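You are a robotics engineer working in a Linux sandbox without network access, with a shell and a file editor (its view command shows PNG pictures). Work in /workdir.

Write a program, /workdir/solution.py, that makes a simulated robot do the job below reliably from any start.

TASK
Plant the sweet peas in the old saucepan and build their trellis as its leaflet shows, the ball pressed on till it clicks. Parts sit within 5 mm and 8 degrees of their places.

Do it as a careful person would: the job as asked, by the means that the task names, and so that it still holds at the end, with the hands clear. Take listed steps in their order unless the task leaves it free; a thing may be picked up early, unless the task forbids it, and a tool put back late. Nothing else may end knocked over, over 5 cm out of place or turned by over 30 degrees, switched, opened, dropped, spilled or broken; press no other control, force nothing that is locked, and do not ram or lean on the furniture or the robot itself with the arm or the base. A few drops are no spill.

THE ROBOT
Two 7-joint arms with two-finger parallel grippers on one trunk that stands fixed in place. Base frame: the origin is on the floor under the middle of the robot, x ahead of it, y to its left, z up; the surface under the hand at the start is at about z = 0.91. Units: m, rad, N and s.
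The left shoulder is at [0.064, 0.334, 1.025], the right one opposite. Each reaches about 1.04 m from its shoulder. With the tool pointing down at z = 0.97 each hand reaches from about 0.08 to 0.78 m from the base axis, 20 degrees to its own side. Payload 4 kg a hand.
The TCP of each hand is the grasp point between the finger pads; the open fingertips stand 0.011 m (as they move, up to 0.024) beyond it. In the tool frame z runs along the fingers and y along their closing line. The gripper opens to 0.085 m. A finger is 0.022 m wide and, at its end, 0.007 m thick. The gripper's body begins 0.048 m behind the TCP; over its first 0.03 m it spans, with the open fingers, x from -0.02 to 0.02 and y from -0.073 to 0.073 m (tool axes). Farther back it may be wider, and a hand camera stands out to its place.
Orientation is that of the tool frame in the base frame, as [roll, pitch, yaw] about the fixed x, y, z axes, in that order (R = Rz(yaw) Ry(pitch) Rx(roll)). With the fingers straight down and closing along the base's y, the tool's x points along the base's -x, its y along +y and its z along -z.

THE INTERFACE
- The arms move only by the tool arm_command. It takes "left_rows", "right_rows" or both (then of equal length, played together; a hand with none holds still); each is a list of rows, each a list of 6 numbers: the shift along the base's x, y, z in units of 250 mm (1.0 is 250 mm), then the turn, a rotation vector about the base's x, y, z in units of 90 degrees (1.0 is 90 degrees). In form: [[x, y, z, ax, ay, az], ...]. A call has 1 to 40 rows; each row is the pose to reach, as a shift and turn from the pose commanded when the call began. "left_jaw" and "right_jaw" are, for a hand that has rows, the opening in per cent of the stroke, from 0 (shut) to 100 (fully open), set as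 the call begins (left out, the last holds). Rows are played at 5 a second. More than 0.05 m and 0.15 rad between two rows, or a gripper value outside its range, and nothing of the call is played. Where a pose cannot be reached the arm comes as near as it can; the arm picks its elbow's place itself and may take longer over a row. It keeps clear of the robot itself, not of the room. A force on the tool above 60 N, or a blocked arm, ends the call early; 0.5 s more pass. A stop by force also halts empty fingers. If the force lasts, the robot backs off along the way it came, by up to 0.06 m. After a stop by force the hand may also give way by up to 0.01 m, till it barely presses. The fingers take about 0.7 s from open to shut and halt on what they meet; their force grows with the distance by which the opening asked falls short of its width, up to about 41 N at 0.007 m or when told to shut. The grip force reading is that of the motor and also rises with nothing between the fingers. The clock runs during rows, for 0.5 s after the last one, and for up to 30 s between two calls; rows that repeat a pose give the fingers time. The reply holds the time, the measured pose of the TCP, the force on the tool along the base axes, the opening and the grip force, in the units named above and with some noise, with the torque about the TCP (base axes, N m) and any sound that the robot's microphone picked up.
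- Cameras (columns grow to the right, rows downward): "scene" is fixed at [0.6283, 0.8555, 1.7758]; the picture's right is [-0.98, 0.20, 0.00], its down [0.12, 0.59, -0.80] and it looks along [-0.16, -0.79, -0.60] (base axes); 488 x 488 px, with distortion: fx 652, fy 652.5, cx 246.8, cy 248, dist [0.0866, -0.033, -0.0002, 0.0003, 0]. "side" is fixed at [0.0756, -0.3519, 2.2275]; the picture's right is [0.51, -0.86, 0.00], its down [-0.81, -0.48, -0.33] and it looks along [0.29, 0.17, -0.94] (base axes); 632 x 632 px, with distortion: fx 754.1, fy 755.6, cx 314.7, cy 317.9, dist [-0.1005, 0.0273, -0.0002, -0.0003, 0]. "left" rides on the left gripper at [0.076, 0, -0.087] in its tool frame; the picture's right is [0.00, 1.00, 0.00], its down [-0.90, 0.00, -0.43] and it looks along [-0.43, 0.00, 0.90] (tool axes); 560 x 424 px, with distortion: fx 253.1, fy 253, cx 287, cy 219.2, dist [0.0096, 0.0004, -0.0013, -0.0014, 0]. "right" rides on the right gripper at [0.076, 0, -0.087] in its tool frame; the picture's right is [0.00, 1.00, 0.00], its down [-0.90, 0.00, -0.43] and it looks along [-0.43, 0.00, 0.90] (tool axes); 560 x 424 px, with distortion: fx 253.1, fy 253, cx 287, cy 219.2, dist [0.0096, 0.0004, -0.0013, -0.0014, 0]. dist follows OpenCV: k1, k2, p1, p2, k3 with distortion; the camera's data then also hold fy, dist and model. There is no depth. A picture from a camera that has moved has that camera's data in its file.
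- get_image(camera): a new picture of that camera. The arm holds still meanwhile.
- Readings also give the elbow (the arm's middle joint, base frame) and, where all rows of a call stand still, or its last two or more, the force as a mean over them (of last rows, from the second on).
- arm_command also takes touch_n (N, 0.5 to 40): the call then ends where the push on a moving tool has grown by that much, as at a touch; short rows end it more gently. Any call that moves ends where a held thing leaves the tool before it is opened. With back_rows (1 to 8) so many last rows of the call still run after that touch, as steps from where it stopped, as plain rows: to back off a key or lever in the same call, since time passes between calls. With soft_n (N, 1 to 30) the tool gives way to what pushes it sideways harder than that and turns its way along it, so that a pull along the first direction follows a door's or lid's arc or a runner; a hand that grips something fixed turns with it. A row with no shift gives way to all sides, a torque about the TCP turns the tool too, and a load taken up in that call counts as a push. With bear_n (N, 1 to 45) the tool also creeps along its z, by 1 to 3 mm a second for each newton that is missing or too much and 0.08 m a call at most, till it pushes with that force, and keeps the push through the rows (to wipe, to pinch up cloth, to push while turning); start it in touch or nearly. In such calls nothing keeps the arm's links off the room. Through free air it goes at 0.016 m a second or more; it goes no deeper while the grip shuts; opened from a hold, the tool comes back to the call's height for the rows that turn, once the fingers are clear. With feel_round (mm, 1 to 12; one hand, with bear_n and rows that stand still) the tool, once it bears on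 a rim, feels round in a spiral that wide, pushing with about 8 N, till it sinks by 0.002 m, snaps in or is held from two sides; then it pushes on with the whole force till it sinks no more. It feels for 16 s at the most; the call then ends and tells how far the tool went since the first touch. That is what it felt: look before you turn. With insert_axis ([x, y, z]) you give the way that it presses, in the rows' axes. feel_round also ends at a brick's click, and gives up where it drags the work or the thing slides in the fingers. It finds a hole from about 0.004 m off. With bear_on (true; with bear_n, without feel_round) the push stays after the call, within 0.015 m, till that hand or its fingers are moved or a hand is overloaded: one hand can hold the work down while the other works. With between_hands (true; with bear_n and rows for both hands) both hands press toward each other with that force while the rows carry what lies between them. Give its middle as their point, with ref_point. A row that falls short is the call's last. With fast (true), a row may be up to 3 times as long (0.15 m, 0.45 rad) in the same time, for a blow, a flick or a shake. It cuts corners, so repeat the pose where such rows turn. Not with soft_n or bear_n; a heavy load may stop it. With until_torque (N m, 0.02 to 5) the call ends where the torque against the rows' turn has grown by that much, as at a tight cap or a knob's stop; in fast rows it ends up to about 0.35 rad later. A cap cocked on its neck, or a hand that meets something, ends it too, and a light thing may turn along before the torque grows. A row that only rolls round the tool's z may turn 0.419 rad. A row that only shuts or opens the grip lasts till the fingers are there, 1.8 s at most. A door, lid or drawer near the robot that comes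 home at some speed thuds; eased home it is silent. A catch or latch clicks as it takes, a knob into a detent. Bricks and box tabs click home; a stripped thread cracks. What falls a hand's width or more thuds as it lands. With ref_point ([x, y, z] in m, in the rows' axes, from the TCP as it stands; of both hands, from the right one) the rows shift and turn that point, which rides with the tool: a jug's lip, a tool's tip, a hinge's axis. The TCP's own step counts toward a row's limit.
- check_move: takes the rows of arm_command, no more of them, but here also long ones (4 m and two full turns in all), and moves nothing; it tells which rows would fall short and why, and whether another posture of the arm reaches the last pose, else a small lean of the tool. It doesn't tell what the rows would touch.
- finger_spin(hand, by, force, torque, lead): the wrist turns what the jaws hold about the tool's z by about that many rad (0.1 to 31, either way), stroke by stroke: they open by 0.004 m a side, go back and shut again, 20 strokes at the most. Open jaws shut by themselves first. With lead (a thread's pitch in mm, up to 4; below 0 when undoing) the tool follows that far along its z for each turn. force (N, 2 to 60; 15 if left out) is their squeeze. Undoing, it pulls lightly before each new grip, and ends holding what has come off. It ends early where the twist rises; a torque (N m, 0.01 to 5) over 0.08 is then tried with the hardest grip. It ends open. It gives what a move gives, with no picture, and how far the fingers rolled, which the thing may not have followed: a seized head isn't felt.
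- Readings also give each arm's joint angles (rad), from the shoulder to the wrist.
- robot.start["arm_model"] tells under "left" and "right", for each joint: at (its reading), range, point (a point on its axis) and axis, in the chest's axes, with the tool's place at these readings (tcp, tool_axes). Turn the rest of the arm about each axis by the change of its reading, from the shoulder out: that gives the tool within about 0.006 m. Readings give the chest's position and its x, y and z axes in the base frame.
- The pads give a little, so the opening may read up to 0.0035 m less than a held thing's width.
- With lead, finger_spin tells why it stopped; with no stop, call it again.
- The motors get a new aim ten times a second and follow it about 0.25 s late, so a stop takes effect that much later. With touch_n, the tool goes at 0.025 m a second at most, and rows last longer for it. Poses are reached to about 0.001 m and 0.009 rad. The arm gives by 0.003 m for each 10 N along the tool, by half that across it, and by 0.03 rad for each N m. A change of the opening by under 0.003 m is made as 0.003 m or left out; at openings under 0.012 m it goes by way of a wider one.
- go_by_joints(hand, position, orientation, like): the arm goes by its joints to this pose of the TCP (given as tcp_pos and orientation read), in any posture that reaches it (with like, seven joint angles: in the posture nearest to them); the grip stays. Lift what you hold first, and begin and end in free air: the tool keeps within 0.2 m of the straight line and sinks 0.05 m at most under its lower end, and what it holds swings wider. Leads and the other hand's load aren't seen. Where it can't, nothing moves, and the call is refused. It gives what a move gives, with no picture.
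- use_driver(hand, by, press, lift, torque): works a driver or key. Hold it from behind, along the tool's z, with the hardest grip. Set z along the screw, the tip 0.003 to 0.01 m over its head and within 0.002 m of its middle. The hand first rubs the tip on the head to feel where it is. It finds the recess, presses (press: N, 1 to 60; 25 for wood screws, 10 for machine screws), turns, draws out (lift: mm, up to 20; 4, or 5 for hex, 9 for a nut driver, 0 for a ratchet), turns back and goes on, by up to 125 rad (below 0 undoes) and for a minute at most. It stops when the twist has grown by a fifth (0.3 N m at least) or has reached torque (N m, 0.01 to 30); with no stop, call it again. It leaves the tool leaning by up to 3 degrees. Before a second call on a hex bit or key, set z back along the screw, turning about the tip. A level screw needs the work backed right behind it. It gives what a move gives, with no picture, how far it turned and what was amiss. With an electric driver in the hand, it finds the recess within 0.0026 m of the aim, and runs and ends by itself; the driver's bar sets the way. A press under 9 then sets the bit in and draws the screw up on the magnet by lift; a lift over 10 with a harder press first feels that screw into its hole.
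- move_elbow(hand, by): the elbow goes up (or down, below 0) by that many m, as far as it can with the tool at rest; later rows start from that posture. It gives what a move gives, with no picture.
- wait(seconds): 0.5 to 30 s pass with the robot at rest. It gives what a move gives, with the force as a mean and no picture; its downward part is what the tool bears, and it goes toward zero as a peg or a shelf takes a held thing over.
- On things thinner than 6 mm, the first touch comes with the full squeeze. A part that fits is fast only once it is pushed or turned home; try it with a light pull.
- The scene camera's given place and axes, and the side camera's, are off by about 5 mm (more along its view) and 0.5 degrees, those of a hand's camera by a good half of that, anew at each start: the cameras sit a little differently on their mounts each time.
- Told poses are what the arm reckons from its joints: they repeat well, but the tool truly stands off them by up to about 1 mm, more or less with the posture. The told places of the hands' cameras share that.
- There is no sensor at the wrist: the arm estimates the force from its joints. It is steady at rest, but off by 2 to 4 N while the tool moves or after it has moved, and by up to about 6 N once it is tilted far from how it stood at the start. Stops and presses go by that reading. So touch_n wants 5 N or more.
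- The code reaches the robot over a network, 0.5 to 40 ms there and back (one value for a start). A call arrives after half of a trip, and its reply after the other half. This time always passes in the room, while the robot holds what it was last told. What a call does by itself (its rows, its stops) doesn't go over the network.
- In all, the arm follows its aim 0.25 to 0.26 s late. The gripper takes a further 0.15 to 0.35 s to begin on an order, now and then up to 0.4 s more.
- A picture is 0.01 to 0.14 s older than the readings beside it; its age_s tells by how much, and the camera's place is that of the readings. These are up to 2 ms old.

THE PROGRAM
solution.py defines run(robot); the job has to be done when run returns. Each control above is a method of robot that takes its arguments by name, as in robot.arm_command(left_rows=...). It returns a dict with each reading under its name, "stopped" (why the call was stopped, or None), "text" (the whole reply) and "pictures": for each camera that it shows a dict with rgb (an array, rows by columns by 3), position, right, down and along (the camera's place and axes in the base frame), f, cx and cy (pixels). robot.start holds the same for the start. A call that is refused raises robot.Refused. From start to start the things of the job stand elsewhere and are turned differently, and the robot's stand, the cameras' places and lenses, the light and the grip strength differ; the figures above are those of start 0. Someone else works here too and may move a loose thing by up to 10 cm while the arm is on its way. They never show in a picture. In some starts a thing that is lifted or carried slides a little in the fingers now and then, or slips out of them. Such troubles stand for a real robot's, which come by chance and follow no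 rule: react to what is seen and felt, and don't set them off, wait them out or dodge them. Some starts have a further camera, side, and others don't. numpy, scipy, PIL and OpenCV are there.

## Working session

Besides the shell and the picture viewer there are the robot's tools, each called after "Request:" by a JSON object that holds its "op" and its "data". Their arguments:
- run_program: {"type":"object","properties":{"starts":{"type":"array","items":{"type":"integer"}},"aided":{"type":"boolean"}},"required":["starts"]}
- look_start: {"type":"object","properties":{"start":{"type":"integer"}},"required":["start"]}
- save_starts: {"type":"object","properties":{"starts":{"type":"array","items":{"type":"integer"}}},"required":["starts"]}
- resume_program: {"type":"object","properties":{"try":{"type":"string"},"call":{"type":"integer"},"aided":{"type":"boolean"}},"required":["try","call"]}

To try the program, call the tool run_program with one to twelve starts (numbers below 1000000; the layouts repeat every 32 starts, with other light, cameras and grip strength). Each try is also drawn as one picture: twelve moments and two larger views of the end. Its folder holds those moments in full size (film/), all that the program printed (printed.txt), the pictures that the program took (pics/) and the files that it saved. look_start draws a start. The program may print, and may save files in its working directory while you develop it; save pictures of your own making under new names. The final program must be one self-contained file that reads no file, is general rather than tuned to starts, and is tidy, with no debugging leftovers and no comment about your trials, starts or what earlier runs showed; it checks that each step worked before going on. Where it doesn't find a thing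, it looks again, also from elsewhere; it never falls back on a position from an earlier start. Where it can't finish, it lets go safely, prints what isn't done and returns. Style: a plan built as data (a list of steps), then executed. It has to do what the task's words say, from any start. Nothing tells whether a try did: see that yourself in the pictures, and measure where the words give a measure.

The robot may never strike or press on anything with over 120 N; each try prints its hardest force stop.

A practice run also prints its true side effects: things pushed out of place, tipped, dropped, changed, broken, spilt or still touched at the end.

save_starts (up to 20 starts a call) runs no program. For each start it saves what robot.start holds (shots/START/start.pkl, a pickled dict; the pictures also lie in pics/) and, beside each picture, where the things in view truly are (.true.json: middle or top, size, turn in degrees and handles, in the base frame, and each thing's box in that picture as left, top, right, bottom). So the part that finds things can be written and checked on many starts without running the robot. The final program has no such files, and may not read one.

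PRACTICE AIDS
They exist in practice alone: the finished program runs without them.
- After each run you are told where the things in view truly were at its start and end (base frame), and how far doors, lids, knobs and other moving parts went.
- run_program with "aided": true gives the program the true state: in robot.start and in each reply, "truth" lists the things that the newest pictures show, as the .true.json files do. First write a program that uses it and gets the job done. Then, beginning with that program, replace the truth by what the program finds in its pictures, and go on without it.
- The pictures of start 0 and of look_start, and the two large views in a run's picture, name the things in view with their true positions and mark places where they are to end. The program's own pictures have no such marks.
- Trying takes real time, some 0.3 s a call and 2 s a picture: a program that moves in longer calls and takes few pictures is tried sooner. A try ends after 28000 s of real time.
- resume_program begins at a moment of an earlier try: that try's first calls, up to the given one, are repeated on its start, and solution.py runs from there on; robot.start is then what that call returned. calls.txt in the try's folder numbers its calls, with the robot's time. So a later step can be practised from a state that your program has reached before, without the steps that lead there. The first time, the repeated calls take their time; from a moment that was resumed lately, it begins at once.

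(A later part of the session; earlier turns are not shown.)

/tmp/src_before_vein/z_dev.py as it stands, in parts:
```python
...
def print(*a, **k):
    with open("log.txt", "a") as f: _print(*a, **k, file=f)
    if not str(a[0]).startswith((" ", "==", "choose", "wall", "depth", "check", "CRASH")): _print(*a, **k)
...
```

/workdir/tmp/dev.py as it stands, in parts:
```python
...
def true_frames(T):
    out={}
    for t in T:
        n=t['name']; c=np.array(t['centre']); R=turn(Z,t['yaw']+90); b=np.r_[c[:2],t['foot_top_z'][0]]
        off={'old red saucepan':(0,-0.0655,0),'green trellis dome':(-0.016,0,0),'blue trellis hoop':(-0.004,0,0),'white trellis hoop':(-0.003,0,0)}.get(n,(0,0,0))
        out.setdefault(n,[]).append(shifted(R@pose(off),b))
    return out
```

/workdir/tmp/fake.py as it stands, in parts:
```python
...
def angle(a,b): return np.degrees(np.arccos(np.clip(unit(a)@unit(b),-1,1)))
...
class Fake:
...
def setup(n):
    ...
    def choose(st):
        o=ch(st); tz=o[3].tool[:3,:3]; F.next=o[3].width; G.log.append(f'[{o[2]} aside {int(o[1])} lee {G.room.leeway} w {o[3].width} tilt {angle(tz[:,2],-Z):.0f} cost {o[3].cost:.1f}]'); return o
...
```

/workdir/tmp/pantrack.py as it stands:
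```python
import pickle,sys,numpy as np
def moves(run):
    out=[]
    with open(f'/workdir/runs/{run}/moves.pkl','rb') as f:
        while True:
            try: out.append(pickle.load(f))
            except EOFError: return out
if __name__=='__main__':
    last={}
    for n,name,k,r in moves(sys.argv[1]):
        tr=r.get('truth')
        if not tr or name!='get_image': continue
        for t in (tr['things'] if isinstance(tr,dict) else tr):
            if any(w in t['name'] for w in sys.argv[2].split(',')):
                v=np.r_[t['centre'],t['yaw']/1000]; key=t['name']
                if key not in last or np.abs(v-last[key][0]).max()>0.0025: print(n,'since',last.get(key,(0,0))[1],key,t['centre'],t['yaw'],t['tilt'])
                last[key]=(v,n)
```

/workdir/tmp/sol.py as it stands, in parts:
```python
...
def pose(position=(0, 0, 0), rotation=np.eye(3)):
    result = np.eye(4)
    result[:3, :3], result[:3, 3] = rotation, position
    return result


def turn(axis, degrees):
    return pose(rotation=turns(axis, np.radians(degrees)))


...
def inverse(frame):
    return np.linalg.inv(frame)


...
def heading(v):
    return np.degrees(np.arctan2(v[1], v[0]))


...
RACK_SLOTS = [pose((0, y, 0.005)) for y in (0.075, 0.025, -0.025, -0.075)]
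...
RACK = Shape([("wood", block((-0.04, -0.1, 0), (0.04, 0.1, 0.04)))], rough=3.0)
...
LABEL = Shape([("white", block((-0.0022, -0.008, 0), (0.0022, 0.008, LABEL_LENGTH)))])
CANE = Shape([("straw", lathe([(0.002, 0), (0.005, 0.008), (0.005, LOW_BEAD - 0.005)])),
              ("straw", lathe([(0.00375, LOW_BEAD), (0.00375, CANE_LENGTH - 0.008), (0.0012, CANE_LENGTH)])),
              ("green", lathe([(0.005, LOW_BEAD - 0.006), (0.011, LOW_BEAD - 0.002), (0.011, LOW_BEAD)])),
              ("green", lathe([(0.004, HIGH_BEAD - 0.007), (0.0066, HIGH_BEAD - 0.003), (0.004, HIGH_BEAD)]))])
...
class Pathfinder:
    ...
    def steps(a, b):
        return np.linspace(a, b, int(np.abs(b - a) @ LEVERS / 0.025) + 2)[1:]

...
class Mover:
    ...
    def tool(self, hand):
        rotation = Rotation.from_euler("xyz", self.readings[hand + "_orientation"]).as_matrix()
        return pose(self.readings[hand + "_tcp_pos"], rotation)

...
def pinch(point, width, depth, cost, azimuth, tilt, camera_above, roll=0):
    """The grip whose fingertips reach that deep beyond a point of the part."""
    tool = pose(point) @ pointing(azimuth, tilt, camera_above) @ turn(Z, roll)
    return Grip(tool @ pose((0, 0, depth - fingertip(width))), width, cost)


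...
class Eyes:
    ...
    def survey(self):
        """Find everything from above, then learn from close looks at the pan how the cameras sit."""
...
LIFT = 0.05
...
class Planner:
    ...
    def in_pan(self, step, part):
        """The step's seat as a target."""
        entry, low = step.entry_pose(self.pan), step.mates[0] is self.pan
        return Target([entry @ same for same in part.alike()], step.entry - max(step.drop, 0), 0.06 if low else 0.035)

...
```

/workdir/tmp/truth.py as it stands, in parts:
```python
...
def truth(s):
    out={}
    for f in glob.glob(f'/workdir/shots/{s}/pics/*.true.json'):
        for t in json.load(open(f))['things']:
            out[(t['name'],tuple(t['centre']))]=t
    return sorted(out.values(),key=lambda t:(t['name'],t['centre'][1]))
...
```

Request:
{"op": "run_program", "data": {"starts": [147,121,149,352,289,291,224,195,353,355,384,387], "aided": true}}

```text
start 147: the program ran to its end; ended at 605 s after 422 calls; force stops 0; side effects: none; picture: runs/052_start147/film.png
truly, at the start (base frame, m): old red saucepan middle [0.407, -0.125, 0.962], turned -88.0 degrees; white trellis hoop middle [0.308, -0.521, 0.918], turned -53.0 degrees; sweet pea seedling middle [0.25, -0.295, 0.951], turned 110.0 degrees; blue trellis hoop middle [0.498, 0.023, 0.918], turned -53.0 degrees; sweet pea seedling middle [0.569, -0.161, 0.951], turned -11.0 degrees; beaded cane middle [0.493, -0.459, 1.06], turned -108.0 degrees; sweet pea label middle [0.478, -0.506, 0.962], turned -108.0 degrees; sweet pea seedling middle [0.559, -0.259, 0.951], turned -133.0 degrees; beaded cane middle [0.509, -0.411, 1.06], turned -108.0 degrees; beaded cane middle [0.524, -0.363, 1.06], turned -108.0 degrees; green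 trellis dome middle [0.285, 0.007, 0.948], turned -88.0 degrees; yellow ball finial middle [0.218, -0.36, 0.925], turned -67.0 degrees; cane rack middle [0.501, -0.435, 0.93], turned -108.0 degrees; trellis leaflet middle [0.715, -0.178, 1.043], turned -90.0 degrees; small pink saucer middle [0.552, 0.23, 0.919], turned -90.0 degrees; bare succulent middle [0.672, 0.17, 0.945], turned -90.0 degrees
truly, at the end (base frame, m): old red saucepan middle [0.407, -0.125, 0.962], turned -88.0 degrees; white trellis hoop middle [0.408, -0.188, 1.156], turned 32.0 degrees; sweet pea seedling middle [0.37, -0.192, 0.991], turned 127.0 degrees; blue trellis hoop middle [0.414, -0.192, 1.083], turned -88.0 degrees; sweet pea seedling middle [0.427, -0.154, 0.991], turned -7.0 degrees; beaded cane middle [0.379, -0.247, 1.07], turned -57.0 degrees; sweet pea label middle [0.347, -0.228, 0.998], turned -89.0 degrees; sweet pea seedling middle [0.43, -0.224, 0.991], turned -133.0 degrees; beaded cane middle [0.376, -0.136, 1.07], turned -12.0 degrees; beaded cane middle [0.473, -0.188, 1.07], turned -73.0 degrees; green trellis dome middle [0.425, -0.19, 1.237], turned -88.0 degrees; yellow ball finial middle [0.409, -0.19, 1.283], turned -145.0 degrees
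All steps are done.

start 121: the program ran to its end; ended at 689 s after 483 calls; force stops 0; side effects: none; picture: runs/052_start121/film.png
truly, at the start (base frame, m): old red saucepan middle [0.469, -0.033, 0.962], turned -96.0 degrees; white trellis hoop middle [0.365, -0.37, 0.918], turned 53.0 degrees; sweet pea seedling middle [0.31, -0.019, 0.951], turned -96.0 degrees; blue trellis hoop middle [0.566, 0.081, 0.918], turned -85.0 degrees; sweet pea seedling middle [0.319, -0.087, 0.951], turned -87.0 degrees; beaded cane middle [0.538, -0.366, 1.06], turned -82.0 degrees; sweet pea label middle [0.545, -0.415, 0.962], turned -82.0 degrees; sweet pea seedling middle [0.338, -0.236, 0.951], turned 90.0 degrees; beaded cane middle [0.532, -0.316, 1.06], turned -82.0 degrees; beaded cane middle [0.525, -0.267, 1.06], turned -82.0 degrees; green trellis dome middle [0.4, 0.163, 0.948], turned -104.0 degrees; yellow ball finial middle [0.323, -0.175, 0.925], turned -13.0 degrees; cane rack middle [0.535, -0.341, 0.93], turned -82.0 degrees; small pink saucer middle [0.602, 0.33, 0.919], turned -90.0 degrees; trellis leaflet middle [0.76, -0.045, 1.043], turned -90.0 degrees
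truly, at the end (base frame, m): old red saucepan middle [0.469, -0.033, 0.962], turned -96.0 degrees; white trellis hoop middle [0.461, -0.1, 1.156], turned 144.0 degrees; sweet pea seedling middle [0.477, -0.135, 0.991], turned -125.0 degrees; blue trellis hoop middle [0.464, -0.1, 1.083], turned -95.0 degrees; sweet pea seedling middle [0.485, -0.064, 0.991], turned -97.0 degrees; beaded cane middle [0.424, -0.149, 1.07], turned -66.0 degrees; sweet pea label middle [0.395, -0.126, 0.998], turned -95.0 degrees; sweet pea seedling middle [0.422, -0.094, 0.991], turned 98.0 degrees; beaded cane middle [0.436, -0.039, 1.07], turned -37.0 degrees; beaded cane middle [0.526, -0.105, 1.07], turned -52.0 degrees; green trellis dome middle [0.478, -0.1, 1.237], turned -96.0 degrees; yellow ball finial middle [0.462, -0.098, 1.283], turned -159.0 degrees
Step 'stand cane 2 in its ferrule': the cane 1 has slid in the fingers.
Step 'stand cane 2 in its ferrule': the cane 1 has slid in the fingers.
All steps are done.

start 149: the program ran to its end; ended at 620 s after 438 calls; force stops 0; side effects: none; picture: runs/052_start149/film.png
truly, at the start (base frame, m): old red saucepan middle [0.502, -0.075, 0.962], turned -90.0 degrees; white trellis hoop middle [0.371, -0.367, 0.918], turned 174.0 degrees; sweet pea seedling middle [0.362, -0.071, 0.951], turned -92.0 degrees; blue trellis hoop middle [0.611, 0.108, 0.918], turned -78.0 degrees; sweet pea seedling middle [0.643, -0.257, 0.951], turned -111.0 degrees; beaded cane middle [0.524, -0.437, 1.06], turned -99.0 degrees; sweet pea label middle [0.516, -0.486, 0.962], turned -99.0 degrees; sweet pea seedling middle [0.644, -0.334, 0.951], turned -145.0 degrees; beaded cane middle [0.532, -0.388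, 1.06], turned -99.0 degrees; beaded cane middle [0.54, -0.338, 1.06], turned -99.0 degrees; green trellis dome middle [0.392, 0.063, 0.948], turned -88.0 degrees; yellow ball finial middle [0.332, -0.225, 0.925], turned 77.0 degrees; cane rack middle [0.528, -0.412, 0.93], turned -99.0 degrees
truly, at the end (base frame, m): old red saucepan middle [0.502, -0.075, 0.962], turned -90.0 degrees; white trellis hoop middle [0.504, -0.14, 1.156], turned -90.0 degrees; sweet pea seedling middle [0.521, -0.104, 0.991], turned -105.0 degrees; blue trellis hoop middle [0.504, -0.14, 1.083], turned -90.0 degrees; sweet pea seedling middle [0.521, -0.174, 0.991], turned -98.0 degrees; beaded cane middle [0.47, -0.196, 1.07], turned -74.0 degrees; sweet pea label middle [0.438, -0.176, 0.997], turned -94.0 degrees; sweet pea seedling middle [0.462, -0.14, 0.991], turned -129.0 degrees; beaded cane middle [0.47, -0.085, 1.07], turned -60.0 degrees; beaded cane middle [0.566, -0.14, 1.07], turned -76.0 degrees; green trellis dome middle [0.518, -0.14, 1.237], turned -90.0 degrees; yellow ball finial middle [0.502, -0.14, 1.283], turned -160.0 degrees
All steps are done.

start 352: the program ran to its end; ended at 306 s after 195 calls; force stops 0; side effects: none; picture: runs/052_start352/film.png
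truly, at the start (base frame, m): old red saucepan middle [0.496, -0.034, 0.962], turned -85.0 degrees; white trellis hoop middle [0.315, -0.342, 0.918], turned 177.0 degrees; sweet pea seedling middle [0.304, -0.021, 0.951], turned -93.0 degrees; blue trellis hoop middle [0.561, 0.131, 0.918], turned -73.0 degrees; sweet pea seedling middle [0.334, -0.111, 0.951], turned -55.0 degrees; beaded cane middle [0.477, -0.391, 1.06], turned -77.0 degrees; sweet pea label middle [0.487, -0.44, 0.962], turned -77.0 degrees; sweet pea seedling middle [0.33, -0.203, 0.951], turned -175.0 degrees; beaded cane middle [0.466, -0.342, 1.06], turned -77.0 degrees; beaded cane middle [0.455, -0.293, 1.06], turned -77.0 degrees; green trellis dome middle [0.34, 0.119, 0.948], turned -83.0 degrees; yellow ball finial middle [0.265, -0.224, 0.925], turned -154.0 degrees; cane rack middle [0.471, -0.366, 0.93], turned -77.0 degrees
truly, at the end (base frame, m): old red saucepan middle [0.496, -0.034, 0.962], turned -85.0 degrees; white trellis hoop middle [0.315, -0.342, 0.918], turned 177.0 degrees; sweet pea seedling middle [0.462, -0.104, 0.991], turned -130.0 degrees; blue trellis hoop middle [0.561, 0.131, 0.918], turned -73.0 degrees; sweet pea seedling middle [0.518, -0.063, 0.991], turned -63.0 degrees; beaded cane middle [0.477, -0.391, 1.06], turned -77.0 degrees; sweet pea label middle [0.487, -0.44, 0.962], turned -77.0 degrees; sweet pea seedling middle [0.525, -0.131, 0.991], turned -173.0 degrees; beaded cane middle [0.466, -0.342, 1.06], turned -77.0 degrees; beaded cane middle [0.455, -0.293, 1.06], turned -77.0 degrees; green trellis dome middle [0.34, 0.119, 0.948], turned -83.0 degrees; yellow ball finial middle [0.265, -0.224, 0.925], turned -154.0 degrees; cane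 rack middle [0.471, -0.366, 0.93], turned -77.0 degrees; small pink saucer middle [0.602, 0.33, 0.919], turned -90.0 degrees; bare succulent middle [0.722, 0.27, 0.945], turned -90.0 degrees
Step 'stand the label in its slot': no grip fits the label.
Step 'stand the label in its slot': no grip fits the label.
Step 'stand the label in its slot': no grip fits the label.
Step 'stand the label in its slot': no grip fits the label.
Step 'stand the label in its slot': no grip fits the label.
Giving up: step 'stand the label in its slot' keeps failing.
Not done: stand the label in its slot; stand cane 1 in its ferrule; stand cane 2 in its ferrule; stand cane 3 in its ferrule; slide on the blue hoop; slide on the white hoop; set the dome on the canes; press on the ball.

start 289: the program ran to its end; ended at 777 s after 523 calls; force stops 0; side effects: none; picture: runs/052_start289/film.png
truly, at the start (base frame, m): old red saucepan middle [0.509, -0.08, 0.962], turned -91.0 degrees; white trellis hoop middle [0.411, -0.407, 0.918], turned 79.0 degrees; sweet pea seedling middle [0.357, -0.07, 0.951], turned -90.0 degrees; blue trellis hoop middle [0.629, 0.061, 0.918], turned -92.0 degrees; sweet pea seedling middle [0.338, -0.134, 0.951], turned -82.0 degrees; beaded cane middle [0.569, -0.445, 1.06], turned -87.0 degrees; sweet pea label middle [0.572, -0.494, 0.962], turned -87.0 degrees; sweet pea seedling middle [0.362, -0.271, 0.951], turned -3.0 degrees; beaded cane middle [0.566, -0.395, 1.06], turned -87.0 degrees; beaded cane middle [0.564, -0.345, 1.06], turned -87.0 degrees; green trellis dome middle [0.472, 0.115, 0.948], turned -86.0 degrees; yellow ball finial middle [0.455, -0.285, 0.925], turned 39.0 degrees; cane rack middle [0.567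, -0.42, 0.93], turned -87.0 degrees; small pink saucer middle [0.652, 0.28, 0.919], turned -90.0 degrees; trellis leaflet middle [0.816, -0.11, 1.043], turned -90.0 degrees; bare succulent middle [0.772, 0.22, 0.945], turned -90.0 degrees
truly, at the end (base frame, m): old red saucepan middle [0.509, -0.08, 0.962], turned -91.0 degrees; white trellis hoop middle [0.411, -0.407, 0.918], turned 79.0 degrees; sweet pea seedling middle [0.529, -0.111, 0.991], turned -106.0 degrees; blue trellis hoop middle [0.508, -0.146, 1.071], turned 149.0 degrees; sweet pea seedling middle [0.527, -0.181, 0.991], turned -112.0 degrees; beaded cane middle [0.549, -0.277, 0.921], turned -110.0 degrees; sweet pea label middle [0.444, -0.181, 0.997], turned -91.0 degrees; sweet pea seedling middle [0.469, -0.146, 0.991], turned -1.0 degrees; beaded cane middle [0.476, -0.09, 1.07], turned -45.0 degrees; beaded cane middle [0.572, -0.147, 1.07], turned -63.0 degrees; green trellis dome middle [0.472, 0.115, 0.948], turned -86.0 degrees; yellow ball finial middle [0.409, -0.315, 0.928], turned -145.0 degrees; cane rack middle [0.567, -0.419, 0.93], turned -87.0 degrees; small pink saucer middle [0.652, 0.28, 0.919], turned -90.0 degrees
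The cane 3 has slipped out of the fingers.
Step 'slide on the blue hoop': the blue hoop has slid in the fingers.
Step 'slide on the blue hoop': the saucepan needed another look.
Step 'slide on the blue hoop': not found: blue hoop.
Step 'slide on the blue hoop': not found: blue hoop.
Step 'slide on the blue hoop': not found: blue hoop.
Step 'slide on the blue hoop': not found: blue hoop.
Step 'slide on the blue hoop': not found: blue hoop.
Giving up: step 'slide on the blue hoop' keeps failing.
Not done: slide on the blue hoop; slide on the white hoop; set the dome on the canes; press on the ball.

start 291: the program ran to its end; ended at 764 s after 546 calls; force stops 0; side effects: none; picture: runs/052_start291/film.png
truly, at the start (base frame, m): old red saucepan middle [0.502, -0.125, 0.962], turned -90.0 degrees; white trellis hoop middle [0.422, -0.47, 0.918], turned -4.0 degrees; sweet pea seedling middle [0.351, -0.118, 0.951], turned -86.0 degrees; blue trellis hoop middle [0.61, -0.015, 0.918], turned -85.0 degrees; sweet pea seedling middle [0.327, -0.217, 0.951], turned -157.0 degrees; beaded cane middle [0.592, -0.47, 1.06], turned -69.0 degrees; sweet pea label middle [0.61, -0.516, 0.962], turned -69.0 degrees; sweet pea seedling middle [0.36, -0.3, 0.951], turned -1.0 degrees; beaded cane middle [0.575, -0.423, 1.06], turned -69.0 degrees; beaded cane middle [0.557, -0.376, 1.06], turned -69.0 degrees; green trellis dome middle [0.447, 0.062, 0.948], turned -81.0 degrees; yellow ball finial middle [0.471, -0.323, 0.925], turned -20.0 degrees; cane rack middle [0.583, -0.446, 0.93], turned -69.0 degrees; trellis leaflet middle [0.816, -0.16, 1.043], turned -90.0 degrees; small pink saucer middle [0.652, 0.23, 0.919], turned -90.0 degrees
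truly, at the end (base frame, m): old red saucepan middle [0.502, -0.125, 0.962], turned -90.0 degrees; white trellis hoop middle [0.501, -0.192, 1.156], turned 150.0 degrees; sweet pea seedling middle [0.521, -0.154, 0.991], turned -109.0 degrees; blue trellis hoop middle [0.506, -0.19, 1.083], turned -89.0 degrees; sweet pea seedling middle [0.522, -0.225, 0.991], turned -172.0 degrees; beaded cane middle [0.47, -0.245, 1.07], turned -30.0 degrees; sweet pea label middle [0.437, -0.226, 0.998], turned -90.0 degrees; sweet pea seedling middle [0.461, -0.191, 0.991], turned 9.0 degrees; beaded cane middle [0.47, -0.135, 1.07], turned -52.0 degrees; beaded cane middle [0.566, -0.19, 1.07], turned -46.0 degrees; green trellis dome middle [0.519, -0.191, 1.237], turned -90.0 degrees; yellow ball finial middle [0.503, -0.191, 1.283], turned -125.0 degrees
The cane 2 has slipped out of the fingers.
Step 'stand cane 2 in its ferrule': the cane 2 has slid in the fingers.
Step 'stand cane 2 in its ferrule': the cane 2 has slid in the fingers.
Step 'stand cane 2 in its ferrule': the cane 2 has slid in the fingers.
Step 'stand cane 2 in its ferrule': the cane 2 has slid in the fingers.
Step 'stand cane 2 in its ferrule': the cane 2 has slid in the fingers.
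Step 'stand cane 3 in its ferrule': the cane 3 has slid in the fingers.
All steps are done.

start 224: the program ran to its end; ended at 339 s after 202 calls; force stops 0; side effects: none; picture: runs/052_start224/film.png
truly, at the start (base frame, m): old red saucepan middle [0.496, -0.034, 0.962], turned -85.0 degrees; white trellis hoop middle [0.315, -0.343, 0.918], turned 177.0 degrees; sweet pea seedling middle [0.304, -0.021, 0.951], turned -93.0 degrees; blue trellis hoop middle [0.561, 0.131, 0.918], turned -73.0 degrees; sweet pea seedling middle [0.334, -0.111, 0.951], turned -55.0 degrees; beaded cane middle [0.477, -0.391, 1.06], turned -77.0 degrees; sweet pea label middle [0.487, -0.44, 0.962], turned -78.0 degrees; sweet pea seedling middle [0.33, -0.203, 0.951], turned -175.0 degrees; beaded cane middle [0.466, -0.342, 1.06], turned -77.0 degrees; beaded cane middle [0.455, -0.293, 1.06], turned -77.0 degrees; green trellis dome middle [0.34, 0.119, 0.948], turned -83.0 degrees; yellow ball finial middle [0.265, -0.224, 0.925], turned -154.0 degrees; cane rack middle [0.471, -0.366, 0.93], turned -78.0 degrees; trellis leaflet middle [0.766, -0.06, 1.043], turned -90.0 degrees; small pink saucer middle [0.602, 0.33, 0.919], turned -90.0 degrees; bare succulent middle [0.722, 0.27, 0.945], turned -90.0 degrees
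truly, at the end (base frame, m): old red saucepan middle [0.496, -0.034, 0.962], turned -85.0 degrees; white trellis hoop middle [0.315, -0.343, 0.918], turned 177.0 degrees; sweet pea seedling middle [0.462, -0.103, 0.991], turned -117.0 degrees; blue trellis hoop middle [0.561, 0.131, 0.918], turned -73.0 degrees; sweet pea seedling middle [0.519, -0.064, 0.991], turned -71.0 degrees; beaded cane middle [0.477, -0.391, 1.06], turned -77.0 degrees; sweet pea label middle [0.487, -0.44, 0.962], turned -78.0 degrees; sweet pea seedling middle [0.525, -0.131, 0.991], turned -169.0 degrees; beaded cane middle [0.466, -0.342, 1.06], turned -77.0 degrees; beaded cane middle [0.455, -0.293, 1.06], turned -77.0 degrees; green trellis dome middle [0.34, 0.119, 0.948], turned -83.0 degrees; yellow ball finial middle [0.265, -0.224, 0.925], turned -154.0 degrees; cane rack middle [0.471, -0.366, 0.93], turned -78.0 degrees
Step 'stand the label in its slot': no grip fits the label.
Step 'stand the label in its slot': no grip fits the label.
Step 'stand the label in its slot': no grip fits the label.
Step 'stand the label in its slot': no grip fits the label.
Step 'stand the label in its slot': no grip fits the label.
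Giving up: step 'stand the label in its slot' keeps failing.
Not done: stand the label in its slot; stand cane 1 in its ferrule; stand cane 2 in its ferrule; stand cane 3 in its ferrule; slide on the blue hoop; slide on the white hoop; set the dome on the canes; press on the ball.

start 195: the program ran to its end; ended at 604 s after 430 calls; force stops 0; side effects: none; picture: runs/052_start195/film.png
truly, at the start (base frame, m): old red saucepan middle [0.502, -0.125, 0.962], turned -90.0 degrees; white trellis hoop middle [0.422, -0.47, 0.918], turned -4.0 degrees; sweet pea seedling middle [0.351, -0.118, 0.951], turned -86.0 degrees; blue trellis hoop middle [0.61, -0.015, 0.918], turned -85.0 degrees; sweet pea seedling middle [0.327, -0.217, 0.951], turned -157.0 degrees; beaded cane middle [0.592, -0.47, 1.06], turned -69.0 degrees; sweet pea label middle [0.61, -0.516, 0.962], turned -69.0 degrees; sweet pea seedling middle [0.36, -0.3, 0.951], turned -1.0 degrees; beaded cane middle [0.575, -0.423, 1.06], turned -69.0 degrees; beaded cane middle [0.557, -0.376, 1.06], turned -69.0 degrees; green trellis dome middle [0.447, 0.062, 0.948], turned -81.0 degrees; yellow ball finial middle [0.471, -0.323, 0.925], turned -20.0 degrees; trellis leaflet middle [0.816, -0.16, 1.043], turned -90.0 degrees; small pink saucer middle [0.652, 0.23, 0.919], turned -90.0 degrees; cane rack middle [0.583, -0.446, 0.93], turned -69.0 degrees
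truly, at the end (base frame, m): old red saucepan middle [0.502, -0.125, 0.962], turned -90.0 degrees; white trellis hoop middle [0.501, -0.192, 1.156], turned 150.0 degrees; sweet pea seedling middle [0.522, -0.157, 0.991], turned -102.0 degrees; blue trellis hoop middle [0.505, -0.189, 1.083], turned -90.0 degrees; sweet pea seedling middle [0.521, -0.226, 0.991], turned -170.0 degrees; beaded cane middle [0.47, -0.245, 1.07], turned -44.0 degrees; sweet pea label middle [0.438, -0.227, 0.997], turned -89.0 degrees; sweet pea seedling middle [0.463, -0.191, 0.991], turned 15.0 degrees; beaded cane middle [0.47, -0.134, 1.07], turned -30.0 degrees; beaded cane middle [0.566, -0.19, 1.07], turned -46.0 degrees; green trellis dome middle [0.518, -0.189, 1.237], turned -91.0 degrees; yellow ball finial middle [0.502, -0.189, 1.283], turned -117.0 degrees
All steps are done.

start 353: the program ran to its end; ended at 649 s after 446 calls; force stops 0; side effects: none; picture: runs/052_start353/film.png
truly, at the start (base frame, m): old red saucepan middle [0.509, -0.08, 0.962], turned -91.0 degrees; white trellis hoop middle [0.411, -0.407, 0.918], turned 79.0 degrees; sweet pea seedling middle [0.357, -0.07, 0.951], turned -90.0 degrees; blue trellis hoop middle [0.629, 0.061, 0.918], turned -92.0 degrees; sweet pea seedling middle [0.338, -0.134, 0.951], turned -82.0 degrees; beaded cane middle [0.569, -0.445, 1.06], turned -87.0 degrees; sweet pea label middle [0.572, -0.494, 0.962], turned -87.0 degrees; sweet pea seedling middle [0.362, -0.271, 0.951], turned -3.0 degrees; beaded cane middle [0.566, -0.395, 1.06], turned -87.0 degrees; beaded cane middle [0.564, -0.345, 1.06], turned -87.0 degrees; green trellis dome middle [0.472, 0.115, 0.948],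 turned -86.0 degrees; yellow ball finial middle [0.455, -0.285, 0.925], turned 39.0 degrees; cane rack middle [0.567, -0.42, 0.93], turned -87.0 degrees; small pink saucer middle [0.652, 0.28, 0.919], turned -90.0 degrees; trellis leaflet middle [0.816, -0.11, 1.043], turned -90.0 degrees; bare succulent middle [0.772, 0.22, 0.945], turned -90.0 degrees
truly, at the end (base frame, m): old red saucepan middle [0.509, -0.08, 0.962], turned -91.0 degrees; white trellis hoop middle [0.508, -0.148, 1.156], turned 150.0 degrees; sweet pea seedling middle [0.528, -0.11, 0.991], turned -106.0 degrees; blue trellis hoop middle [0.506, -0.15, 1.083], turned 150.0 degrees; sweet pea seedling middle [0.528, -0.181, 0.991], turned -112.0 degrees; beaded cane middle [0.476, -0.201, 1.07], turned -60.0 degrees; sweet pea label middle [0.444, -0.181, 0.997], turned -90.0 degrees; sweet pea seedling middle [0.468, -0.145, 0.991], turned 3.0 degrees; beaded cane middle [0.477, -0.09, 1.07], turned -45.0 degrees; beaded cane middle [0.573, -0.146, 1.07], turned -62.0 degrees; green trellis dome middle [0.525, -0.146, 1.237], turned -91.0 degrees; yellow ball finial middle [0.509, -0.146, 1.283], turned -178.0 degrees; trellis leaflet middle [0.816, -0.11, 1.043], turned -90.0 degrees
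The white hoop is not where it was; looking for it.
All steps are done.

start 355: the program ran to its end; ended at 754 s after 533 calls; force stops 0; side effects: none; picture: runs/052_start355/film.png
truly, at the start (base frame, m): old red saucepan middle [0.502, -0.125, 0.962], turned -90.0 degrees; white trellis hoop middle [0.422, -0.47, 0.918], turned -4.0 degrees; sweet pea seedling middle [0.351, -0.118, 0.951], turned -86.0 degrees; blue trellis hoop middle [0.61, -0.015, 0.918], turned -85.0 degrees; sweet pea seedling middle [0.327, -0.217, 0.951], turned -157.0 degrees; beaded cane middle [0.592, -0.47, 1.06], turned -69.0 degrees; sweet pea label middle [0.61, -0.516, 0.962], turned -69.0 degrees; sweet pea seedling middle [0.36, -0.3, 0.951], turned -1.0 degrees; beaded cane middle [0.575, -0.423, 1.06], turned -69.0 degrees; beaded cane middle [0.557, -0.376, 1.06], turned -69.0 degrees; green trellis dome middle [0.447, 0.062, 0.948], turned -81.0 degrees; yellow ball finial middle [0.471, -0.323, 0.925], turned -20.0 degrees; cane rack middle [0.583, -0.446, 0.93], turned -69.0 degrees; small pink saucer middle [0.652, 0.23, 0.919], turned -90.0 degrees; bare succulent middle [0.772, 0.17, 0.945], turned -90.0 degrees; trellis leaflet middle [0.816, -0.16, 1.043], turned -90.0 degrees
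truly, at the end (base frame, m): old red saucepan middle [0.502, -0.125, 0.962], turned -90.0 degrees; white trellis hoop middle [0.501, -0.192, 1.156], turned 150.0 degrees; sweet pea seedling middle [0.521, -0.154, 0.991], turned -95.0 degrees; blue trellis hoop middle [0.505, -0.189, 1.083], turned -89.0 degrees; sweet pea seedling middle [0.52, -0.225, 0.991], turned -151.0 degrees; beaded cane middle [0.47, -0.245, 1.07], turned -45.0 degrees; sweet pea label middle [0.438, -0.226, 0.997], turned -90.0 degrees; sweet pea seedling middle [0.462, -0.19, 0.991], turned 6.0 degrees; beaded cane middle [0.47, -0.135, 1.07], turned -41.0 degrees; beaded cane middle [0.566, -0.19, 1.07], turned -45.0 degrees; green trellis dome middle [0.518, -0.191, 1.237], turned -90.0 degrees; yellow ball finial middle [0.502, -0.191, 1.283], turned -124.0 degrees
Step 'stand the label in its slot': the label has turned in the fingers.
Step 'stand the label in its slot': the label has slid in the fingers.
Step 'set the dome on the canes': the dome has slid in the fingers.
Step 'set the dome on the canes': the dome cannot be put there as it is held.
All steps are done.

start 384: the program ran to its end; ended at 347 s after 201 calls; force stops 0; side effects: none; picture: runs/052_start384/film.png
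truly, at the start (base frame, m): old red saucepan middle [0.496, -0.034, 0.962], turned -85.0 degrees; white trellis hoop middle [0.315, -0.343, 0.918], turned 177.0 degrees; sweet pea seedling middle [0.304, -0.021, 0.951], turned -93.0 degrees; blue trellis hoop middle [0.561, 0.131, 0.918], turned -73.0 degrees; sweet pea seedling middle [0.334, -0.111, 0.951], turned -55.0 degrees; beaded cane middle [0.477, -0.391, 1.06], turned -77.0 degrees; sweet pea label middle [0.487, -0.44, 0.962], turned -78.0 degrees; sweet pea seedling middle [0.33, -0.203, 0.951], turned -175.0 degrees; beaded cane middle [0.466, -0.342, 1.06], turned -77.0 degrees; beaded cane middle [0.455, -0.293, 1.06], turned -77.0 degrees; green trellis dome middle [0.34, 0.119, 0.948], turned -83.0 degrees; yellow ball finial middle [0.265, -0.224, 0.925], turned -154.0 degrees; cane rack middle [0.471, -0.366, 0.93], turned -78.0 degrees; trellis leaflet middle [0.766, -0.06, 1.043], turned -90.0 degrees; small pink saucer middle [0.602, 0.33, 0.919], turned -90.0 degrees
truly, at the end (base frame, m): old red saucepan middle [0.496, -0.034, 0.962], turned -85.0 degrees; white trellis hoop middle [0.315, -0.343, 0.918], turned 177.0 degrees; sweet pea seedling middle [0.462, -0.103, 0.991], turned -118.0 degrees; blue trellis hoop middle [0.561, 0.131, 0.918], turned -73.0 degrees; sweet pea seedling middle [0.517, -0.064, 0.991], turned -74.0 degrees; beaded cane middle [0.477, -0.391, 1.06], turned -77.0 degrees; sweet pea label middle [0.487, -0.44, 0.962], turned -78.0 degrees; sweet pea seedling middle [0.525, -0.131, 0.991], turned 178.0 degrees; beaded cane middle [0.466, -0.342, 1.06], turned -77.0 degrees; beaded cane middle [0.455, -0.293, 1.06], turned -77.0 degrees; green trellis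 dome middle [0.34, 0.119, 0.948], turned -83.0 degrees; yellow ball finial middle [0.265, -0.224, 0.925], turned -154.0 degrees; cane rack middle [0.471, -0.366, 0.93], turned -78.0 degrees
Step 'stand the label in its slot': no grip fits the label.
Step 'stand the label in its slot': no grip fits the label.
Step 'stand the label in its slot': no grip fits the label.
Step 'stand the label in its slot': no grip fits the label.
Step 'stand the label in its slot': no grip fits the label.
Giving up: step 'stand the label in its slot' keeps failing.
Not done: stand the label in its slot; stand cane 1 in its ferrule; stand cane 2 in its ferrule; stand cane 3 in its ferrule; slide on the blue hoop; slide on the white hoop; set the dome on the canes; press on the ball.

start 387: the program ran to its end; ended at 599 s after 432 calls; force stops 0; side effects: none; picture: runs/052_start387/film.png
truly, at the start (base frame, m): old red saucepan middle [0.502, -0.125, 0.962], turned -90.0 degrees; white trellis hoop middle [0.422, -0.47, 0.918], turned -4.0 degrees; sweet pea seedling middle [0.351, -0.118, 0.951], turned -86.0 degrees; blue trellis hoop middle [0.61, -0.015, 0.918], turned -85.0 degrees; sweet pea seedling middle [0.327, -0.217, 0.951], turned -157.0 degrees; beaded cane middle [0.592, -0.47, 1.06], turned -69.0 degrees; sweet pea label middle [0.61, -0.516, 0.962], turned -69.0 degrees; sweet pea seedling middle [0.36, -0.3, 0.951], turned -1.0 degrees; beaded cane middle [0.575, -0.423, 1.06], turned -69.0 degrees; beaded cane middle [0.557, -0.376, 1.06], turned -69.0 degrees; green trellis dome middle [0.447, 0.062, 0.948], turned -81.0 degrees; yellow ball finial middle [0.471, -0.323, 0.925], turned -20.0 degrees; cane rack middle [0.583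, -0.446, 0.93], turned -69.0 degrees; small pink saucer middle [0.652, 0.23, 0.919], turned -90.0 degrees; trellis leaflet middle [0.816, -0.16, 1.043], turned -90.0 degrees; bare succulent middle [0.772, 0.17, 0.945], turned -90.0 degrees
truly, at the end (base frame, m): old red saucepan middle [0.502, -0.125, 0.962], turned -90.0 degrees; white trellis hoop middle [0.501, -0.192, 1.156], turned 150.0 degrees; sweet pea seedling middle [0.522, -0.155, 0.991], turned -99.0 degrees; blue trellis hoop middle [0.507, -0.19, 1.083], turned -89.0 degrees; sweet pea seedling middle [0.522, -0.224, 0.991], turned -173.0 degrees; beaded cane middle [0.47, -0.246, 1.07], turned -45.0 degrees; sweet pea label middle [0.438, -0.226, 0.997], turned -89.0 degrees; sweet pea seedling middle [0.462, -0.19, 0.991], turned 10.0 degrees; beaded cane middle [0.47, -0.135, 1.07], turned -30.0 degrees; beaded cane middle [0.566, -0.19, 1.07], turned -46.0 degrees; green trellis dome middle [0.518, -0.191, 1.237], turned -90.0 degrees; yellow ball finial middle [0.502, -0.191, 1.283], turned -120.0 degrees
All steps are done.
```

```bash
cd /workdir && awk '/choose cane/{c++} c>=3' runs/052_start289/log.txt | grep -v best_of | head -40 | cut -c1-230; cd tmp; python pantrack.py 052_start289 cane,ball | tail
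```

```text
choose cane 3 right aside False leeway 0 w 0.008 tilt 60 az 0 above 0 at [ 0.5685 -0.4439  0.9152]
  #259 t355 r arm jaw=26 p[ 0.4289 -0.0755  1.1356] F[ 3.   0.4 -1.4] w0.0220 g0  
  fit 263_confirm_173: ? [0.2 -0.1 0.0|-0.0 0.0 -0.0] 367/395
  #265 t363 r arm touch=8 p[ 0.5621 -0.4335  1.1047] F[ 2.4  1.3 -0.1] w0.0220 g0  
  #266 t364 r arm jaw=0 p[ 0.562  -0.4339  1.1045] F[ 3.9  3.1 -0.7] w0.0079 g44  
  fit 268_glance_174: CANE [1.7 -2.4 1.1|-0.3 -0.4 -0.0] 236/285
  #270 t369 r go_  p[ 0.4687 -0.214   1.2413] F[ 1.9  2.1 -0.2] w0.0000 g34 stopped (right hand): the held thing left the tool  heard: thud
The cane 3 has slipped out of the fingers.
  #272 t371 r arm jaw=18 p[ 0.469  -0.2142  1.2423] F[ 2.8  1.3 -1.3] w0.0148 g0  
  #273 t372 r arm touch=8 p[ 0.469  -0.2142  1.2422] F[ 2.9  1.3 -1.3] w0.0148 g0  
  fit 275_find_at_175: CANE [-0.6 0.1 -0.0|-0.1 -0.4 -0.0] 2/53,0/229
  fit 275_find_at_176: CANE [0.4 0.7 -0.0|-0.7 0.4 -0.0] 0/0,13/330
  #281 t385 l go_  p[ 0.4182 -0.056   1.1617] F[-1.1  0.   0.6] w0.0851 g0   SLOW 0.8 cpu 0.0
  #283 t388 l go_  p[ 0.4017 -0.159   1.2195] F[-1.8 -1.1 -0.2] w0.0851 g0   SLOW 0.7 cpu 0.0
  fit 284_find_at_177: CANE [-0.1 -1.0 1.7|0.9 0.6 -0.0] 3/60,0/235,9/202
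  fit 284_find_at_178: CANE [1.0 1.9 -0.4|0.3 -0.1 -0.0] 0/0,14/354,7/260
  fit 290_find_at_179: CANE [-0.8 -0.4 0.5|-0.4 0.8 0.0] 2/56,0/233,3/200,113/235
  fit 290_find_at_180: CANE [2.3 1.2 0.2|0.4 0.0 -0.0] 0/0,15/354,9/258,7/291
   True cane 3: err[-96.4 -55.0 0.8] true z[0.925, 1.215] tilt 0 yaw -62.0 (mine -63.9)
== cane 3 done at call 290 t 403 cpu 73
choose blue hoop right aside False leeway 0.002 w 0.0244 tilt 40 az 90 above 0 at [0.6258 0.0621 0.9099]
  #291 t407 r arm jaw=45 p[ 0.3383 -0.2114  1.1739] F[ 1.2  2.4 -0.4] w0.0389 g0  
  fit 301_confirm_181: BLUE_HOOP [-0.7 -1.0 0.0|-0.1 -0.0 0.2] 427/587
  #303 t428 r arm touch=8 p[0.6892 0.0454 0.9393] F[0.2 2.1 2.4] w0.0389 g0  
  #304 t429 r arm jaw=0 p[0.6891 0.0455 0.9394] F[0.1 2.  2.6] w0.0239 g43  
  fit 307_glance_182: BLUE_HOOP [-0.4 0.2 0.9|-0.1 -0.0 -1.1] 469/564
  fit 310_glance_183: BLUE_HOOP [1.7 1.7 1.9|-0.2 0.8 -2.9] 480/562
  #315 t447 l arm jaw=100 p[0.3301 0.2001 1.4803] F[-2.4 -1.4  0.4] w0.0851 g0  
  #318 t454 l go_  p[ 0.5639 -0.0173  1.3047] F[-2.8 -1.6 -1.4] w0.0851 g0   SLOW 0.8 cpu 0.0
  mates [-0.2 -1.0 -0.4|-0.3 0.0 -0.0]; [-0.5 -0.2 0.0|-0.1 0.0 -0.0]; [-0.5 -0.7 -0.0|0.6 -0.4 -0.0]
  fit 321_measure_202: BLUE_HOOP [-0.2 0.2 0.7|0.0 -0.0 -0.3] 404/417,549/562; CANE [-0.3 -0.6 -0.4|0.0 0.0 -0.1] 149/196,93/102; CANE [-0.0 -0.9 -0.3|-0.0 0.1 -0.0] 145/160,157/202; CANE [0.1 -0.1 -0.0|0.2 -0.1 -0.0] 2/161,6/188
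  grip #321 moved 10.3 mytilt 0 blue hoop: err[5.8 4.2 1.4] true z[1.251, 1.268] tilt 0 yaw 145.0 (mine -215.3)
Step 'slide on the blue hoop': the blue hoop has slid in the fingers.
  fit 322_glance_203: BLUE_HOOP [-0.2 0.6 -0.0|0.0 0.0 0.0] 548/561
  #324 t460 l arm jaw=100 p[ 0.5846 -0.0178  1.2837] F[-1.7 -1.8 -1.2] w0.0851 g0  
  mates [0.1 0.3 -0.1|-0.1 0.0 0.1]; [0.0 0.2 -0.1|-0.1 -0.1 -0.1]; [0.4 -0.1 -0.0|0.1 0.0 -0.0]
  fit 327_measure_222: BLUE_HOOP [-0.0 0.1 0.3|0.0 -0.0 0.0] 415/422,516/553; CANE [-0.2 -0.3 -0.1|0.1 -0.0 0.1] 151/197,111/122; CANE [-0.0 -0.5 -0.2|0.0 0.0 -0.1] 146/160,165/203; CANE [-0.2 0.0 0.0|0.1 -0.1 -0.0] 3/158,2/188
  grip #327 moved 0.5 mytilt 0 blue hoop: err[5.1 2.5 1.2] true z[1.249, 1.266] tilt 0 yaw 150.0 (mine -209.9)
  #330 t469 l go_  p[0.4654 0.0142 1.2877] F[-1.4 -0.6 -1.6] w0.0851 g0   SLOW 0.8 cpu 0.9
Step 'slide on the blue hoop': the saucepan needed another look.
513 since 513 beaded cane [0.572, -0.147, 1.07] -63.0 1
515 since 513 beaded cane [0.549, -0.277, 0.921] -110.0 88
515 since 515 beaded cane [0.476, -0.09, 1.07] -45.0 1
515 since 515 beaded cane [0.572, -0.147, 1.07] -63.0 1
519 since 515 beaded cane [0.549, -0.277, 0.921] -110.0 88
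519 since 519 beaded cane [0.476, -0.09, 1.07] -45.0 1
519 since 519 beaded cane [0.572, -0.147, 1.07] -63.0 1
523 since 519 beaded cane [0.549, -0.277, 0.921] -110.0 88
523 since 523 beaded cane [0.476, -0.09, 1.07] -45.0 1
523 since 523 beaded cane [0.572, -0.147, 1.07] -63.0 1
```

```bash
cd /workdir && grep -n "wall\|label\|rack" runs/052_start352/log.txt | head -12 | cut -c1-200; ls runs/052_start352 | grep state
```

```text
2:wall -0.4970000000000001 back 0.6690000000000002 mounts {'left': '[2.1 0.1 -1.1|-0.1 0.1 -0.0]', 'right': '[-0.2 -2.0 1.0|0.1 -0.1 -0.2]'}
4:   rack: err[0.3 -0.6 -0.0] true z[0.91, 0.95] tilt 0 yaw -77.0 (mine -77.4)
8:   label: err[0.6 0.2 0.1] true z[0.915, 1.01] tilt 0 yaw -77.0 (mine -77.4)
123:Step 'stand the label in its slot': no grip fits the label.
125:Step 'stand the label in its slot': no grip fits the label.
127:Step 'stand the label in its slot': no grip fits the label.
129:Step 'stand the label in its slot': no grip fits the label.
131:Step 'stand the label in its slot': no grip fits the label.
132:Giving up: step 'stand the label in its slot' keeps failing.
133:Not done: stand the label in its slot; stand cane 1 in its ferrule; stand cane 2 in its ferrule; stand cane 3 in its ferrule; slide on the blue hoop; slide on the white hoop; set the dome on the c
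state_114.pkl
state_145.pkl
state_51.pkl
state_82.pkl
```

```bash
cd /workdir/tmp && cat > fa.py <<'E'
import glob,re,numpy as np,collections
D=collections.defaultdict(list)
for log in sorted(glob.glob('/workdir/runs/0[3-5]*_start*/log.txt')):
    L=open(log).read().splitlines(); run=log.split('/')[-2]
    for i,l in enumerate(L):
        m=re.match(r'\s+(True|False) (\w+).*?: err\[(.*?)\]',l)
        if m and 'find_at' in L[i-1] and 'find_at' in L[i-2]:
            best=None
            for k,x in enumerate((L[i-2],L[i-1])):
                mc=np.array(re.findall(r'(\d+)/(\d+)',x),float); sh=mc[:,0].sum()/(mc[:,1].sum()+20); q=(mc[:,0]/np.maximum(mc[:,1],30)).max()
                if best is None or sh>best[0]+0.05: best=(sh,q,len(mc),run,x.split('] ')[-1],m.group(1),np.abs(np.array(m.group(3).split(),float)).max())
            D[m.group(2)].append(best)
for k,v in D.items():
    v.sort(); s=np.array([b[0] for b in v]); print(k,len(v),'share pct',np.round(np.percentile(s,[1,5,25,50]),2),'extra views',sum(b[2]>2 for b in v))
    for b in v[:4]: print('   ',round(b[0],2),round(b[1],2),*b[3:])
E
python fa.py
```

```text
seedling 399 share pct [0.7  0.72 0.77 0.79] extra views 0
    0.68 0.91 046_start54 31/34,77/105 True 3.7
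    0.69 0.86 035_start170 50/68,51/59 True 2.3
    0.69 0.79 034_start99 46/58,84/111 True 2.9
    0.7 0.79 042_start259 53/67,80/103 True 1.7
label 115 share pct [0.44 0.53 0.7  0.77] extra views 0
    0.42 0.5 037_start224 24/54,15/18 True 2.0
    0.43 0.9 049_start352 6/30,27/27 True 1.4
    0.49 0.9 042_start259 45/50,15/53 True 0.2
    0.5 0.86 052_start387 55/64,14/54 True 1.5
cane 318 share pct [0.62 0.67 0.74 0.79] extra views 1
    0.16 0.48 052_start289 2/56,0/233,3/200,113/235 True 96.4
    0.59 0.72 046_start54 58/152,232/320 True 1.1
    0.61 0.77 050_start121 45/140,253/328 True 1.6
    0.62 0.69 050_start114 69/131,227/328 True 2.2
blue 105 share pct [0.87 0.88 0.91 0.92] extra views 0
    0.85 0.98 036_start202 388/458,156/160 True 1.1
    0.87 0.92 043_start264 413/463,147/160 True 1.1
    0.88 0.92 052_start121 410/445,242/280 True 1.4
    0.88 0.92 050_start114 435/471,240/280 True 1.1
white 105 share pct [0.57 0.62 0.71 0.76] extra views 0
    0.57 0.62 036_start201 198/319,247/440 True 4.3
    0.57 0.94 046_start55 326/345,186/527 True 4.5
    0.58 0.64 030_start41 208/323,245/435 True 4.5
    0.59 0.85 033_start96 263/309,174/410 True 0.8
dome 105 share pct [0.81 0.83 0.86 0.88] extra views 0
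    0.8 0.84 033_start96 278/344,289/344 True 22.6
    0.81 0.91 046_start25 278/362,307/339 True 4.2
    0.81 0.91 043_start297 368/405,265/355 True 3.5
    0.83 0.87 051_start153 301/362,294/339 True 3.3
ball 103 share pct [0.73 0.76 0.83 0.86] extra views 0
    0.73 1.0 042_start267 67/67,63/92 True 1.4
    0.73 1.0 046_start51 64/64,54/77 True 0.4
    0.74 0.98 033_start110 65/66,56/77 True 0.6
    0.74 0.97 050_start115 66/68,56/76 True 1.2
```

```bash
cd /workdir/tmp && cat > lw.py <<'E'
from fake import *
o=[]
for n in range(28):
    F,G=setup(n); T=true_frames(truth(n)); l=T['sweet pea label'][0]; p=T['old red saucepan'][0]
    o.append((round(1000*(l[1,3]-G.room.wall)),round(heading(l[:3,0])),round(1000*l[0,3]),round(1000*(G.room.back-l[0,3])),round(G.room.wall,2),n))
print(sorted(o))
E
python lw.py 2>&1 | sed 's/np.float64//g' | fold -w 200
```

```text
[(55, 3, 572, 143, -0.55, 1), (59, 12, 487, 178, -0.5, 0), (63, -9, 516, 201, -0.55, 21), (65, -17, 479, 188, -0.5, 23), (66, -12, 484, 185, -0.5, 22), (66, -3, 474, 193, -0.5, 14), (68, -12, 532, 133
, -0.55, 7), (72, 0, 537, 130, -0.5, 2), (75, -4, 578, 139, -0.5, 6), (79, -12, 577, 138, -0.6, 10), (79, 8, 589, 126, -0.5, 9), (82, -7, 538, 131, -0.5, 5), (83, -31, 528, 139, -0.55, 15), (83, 21, 6
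10, 109, -0.6, 3), (84, 8, 545, 112, -0.5, 25), (87, 2, 469, 148, -0.6, 16), (88, -10, 530, 145, -0.5, 13), (88, -5, 577, 90, -0.5, 17), (89, -23, 567, 150, -0.5, 4), (89, 7, 594, 123, -0.5, 26), (90,
 -1, 518, 145, -0.5, 18), (93, -18, 478, 141, -0.6, 19), (94, 4, 599, 112, -0.5, 8), (101, 9, 485, 130, -0.6, 20), (104, 0, 512, 155, -0.5, 24), (115, -20, 519, 144, -0.5, 12), (118, 0, 546, 67, -0.6,
 11), (126, -24, 564, 151, -0.55, 27)]
```

```bash
cd /workdir/tmp && cat > lg2.py <<'E'
from fake import *
sol.print=lambda *a:None
def grips(way,d):
    return [pinch((0,0,0.082),0.016,d,abs(t-45)/40+a/15+ab,way+(a if way else -a),t,ab) for a,t,ab in product(range(0,35,5),range(26,81,6),(0,1))]
def scene(n,dist=None,yaw=None):
    F,G=setup(n); G.eyes.survey()
    for st in G.steps[:3]:
        p=[p for p in st.parts if not p.placed]
        if p: p[0].placed=True; p[0].frame=G.pan.frame@st.seat
    st=G.steps[3]; lab=st.parts[0]; lab.slot=RACK_SLOTS[3]
    if dist:
        new=pose((lab.frame[0,3],G.room.wall+dist/1000,lab.frame[2,3]))@turn(Z,yaw); M=new@inverse(lab.frame)
        for t in G.room.things:
            if t.shape in (RACK,CANE,LABEL): t.frame=M@t.frame
    return G,st,lab
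if __name__=='__main__':
  for arg in sys.argv[1:]:
    G,st,lab=scene(*map(int,arg.split(','))); out=[]
    for way,d,per in ((0,0.007,360),(0,0.003,360),(180,0.007,360),(180,0.007,180)):
        lab.grips=grips(way,d); lab.period=per; t0=time.time()
        for lee in (0,0.002,0.004):
            c=G.planner.choose(lab,G.planner.in_pan(st,lab),LIFT,lee)
            if c: break
        if c: tz=c[1].tool[:3,:3]; out.append(f'{way},{d},{per}: {c[0][0]} lee{1000*lee:.0f} t{angle(tz[:,2],-Z):.0f} a{heading(tz[:,2]):.0f} ab{int(tz[2,0]>0)}')
        else: out.append(f'{way},{d},{per}: none')
    print(arg,' | '.join(out),flush=True)
E
export OMP_NUM_THREADS=1 OPENBLAS_NUM_THREADS=1; (timeout 570 python lg2.py 0 1 0,52,0 0,55,22 1,52,10 > o1.txt 2>&1 &  timeout 570 python lg2.py 3 9 3,60,25 3,55,8 9,52,-10 > o2.txt 2>&1; wait); cat o1.txt o2.txt
```

```text
0 0,0.007,360: r lee4 t50 a-20 ab0 | 0,0.003,360: r lee4 t50 a-20 ab0 | 180,0.007,360: none | 180,0.007,180: r lee4 t26 a-175 ab0
1 0,0.007,360: r lee0 t56 a-20 ab0 | 0,0.003,360: r lee0 t56 a-20 ab0 | 180,0.007,360: none | 180,0.007,180: none
0,52,0 0,0.007,360: r lee2 t50 a-15 ab0 | 0,0.003,360: r lee0 t50 a-20 ab0 | 180,0.007,360: none | 180,0.007,180: none
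0,55,22 0,0.007,360: none | 0,0.003,360: none | 180,0.007,360: none | 180,0.007,180: r lee0 t32 a-175 ab0
1,52,10 0,0.007,360: r lee2 t62 a-25 ab0 | 0,0.003,360: r lee0 t62 a-25 ab0 | 180,0.007,360: none | 180,0.007,180: none
3 0,0.007,360: r lee0 t56 a-20 ab0 | 0,0.003,360: r lee0 t56 a-20 ab0 | 180,0.007,360: none | 180,0.007,180: none
9 0,0.007,360: r lee0 t50 a-10 ab0 | 0,0.003,360: r lee0 t50 a-10 ab0 | 180,0.007,360: none | 180,0.007,180: none
3,60,25 0,0.007,360: none | 0,0.003,360: none | 180,0.007,360: none | 180,0.007,180: none
3,55,8 0,0.007,360: r lee0 t68 a-20 ab0 | 0,0.003,360: r lee0 t62 a-20 ab0 | 180,0.007,360: none | 180,0.007,180: none
9,52,-10 0,0.007,360: r lee0 t50 a-10 ab0 | 0,0.003,360: r lee0 t50 a-10 ab0 | 180,0.007,360: none | 180,0.007,180: none
```

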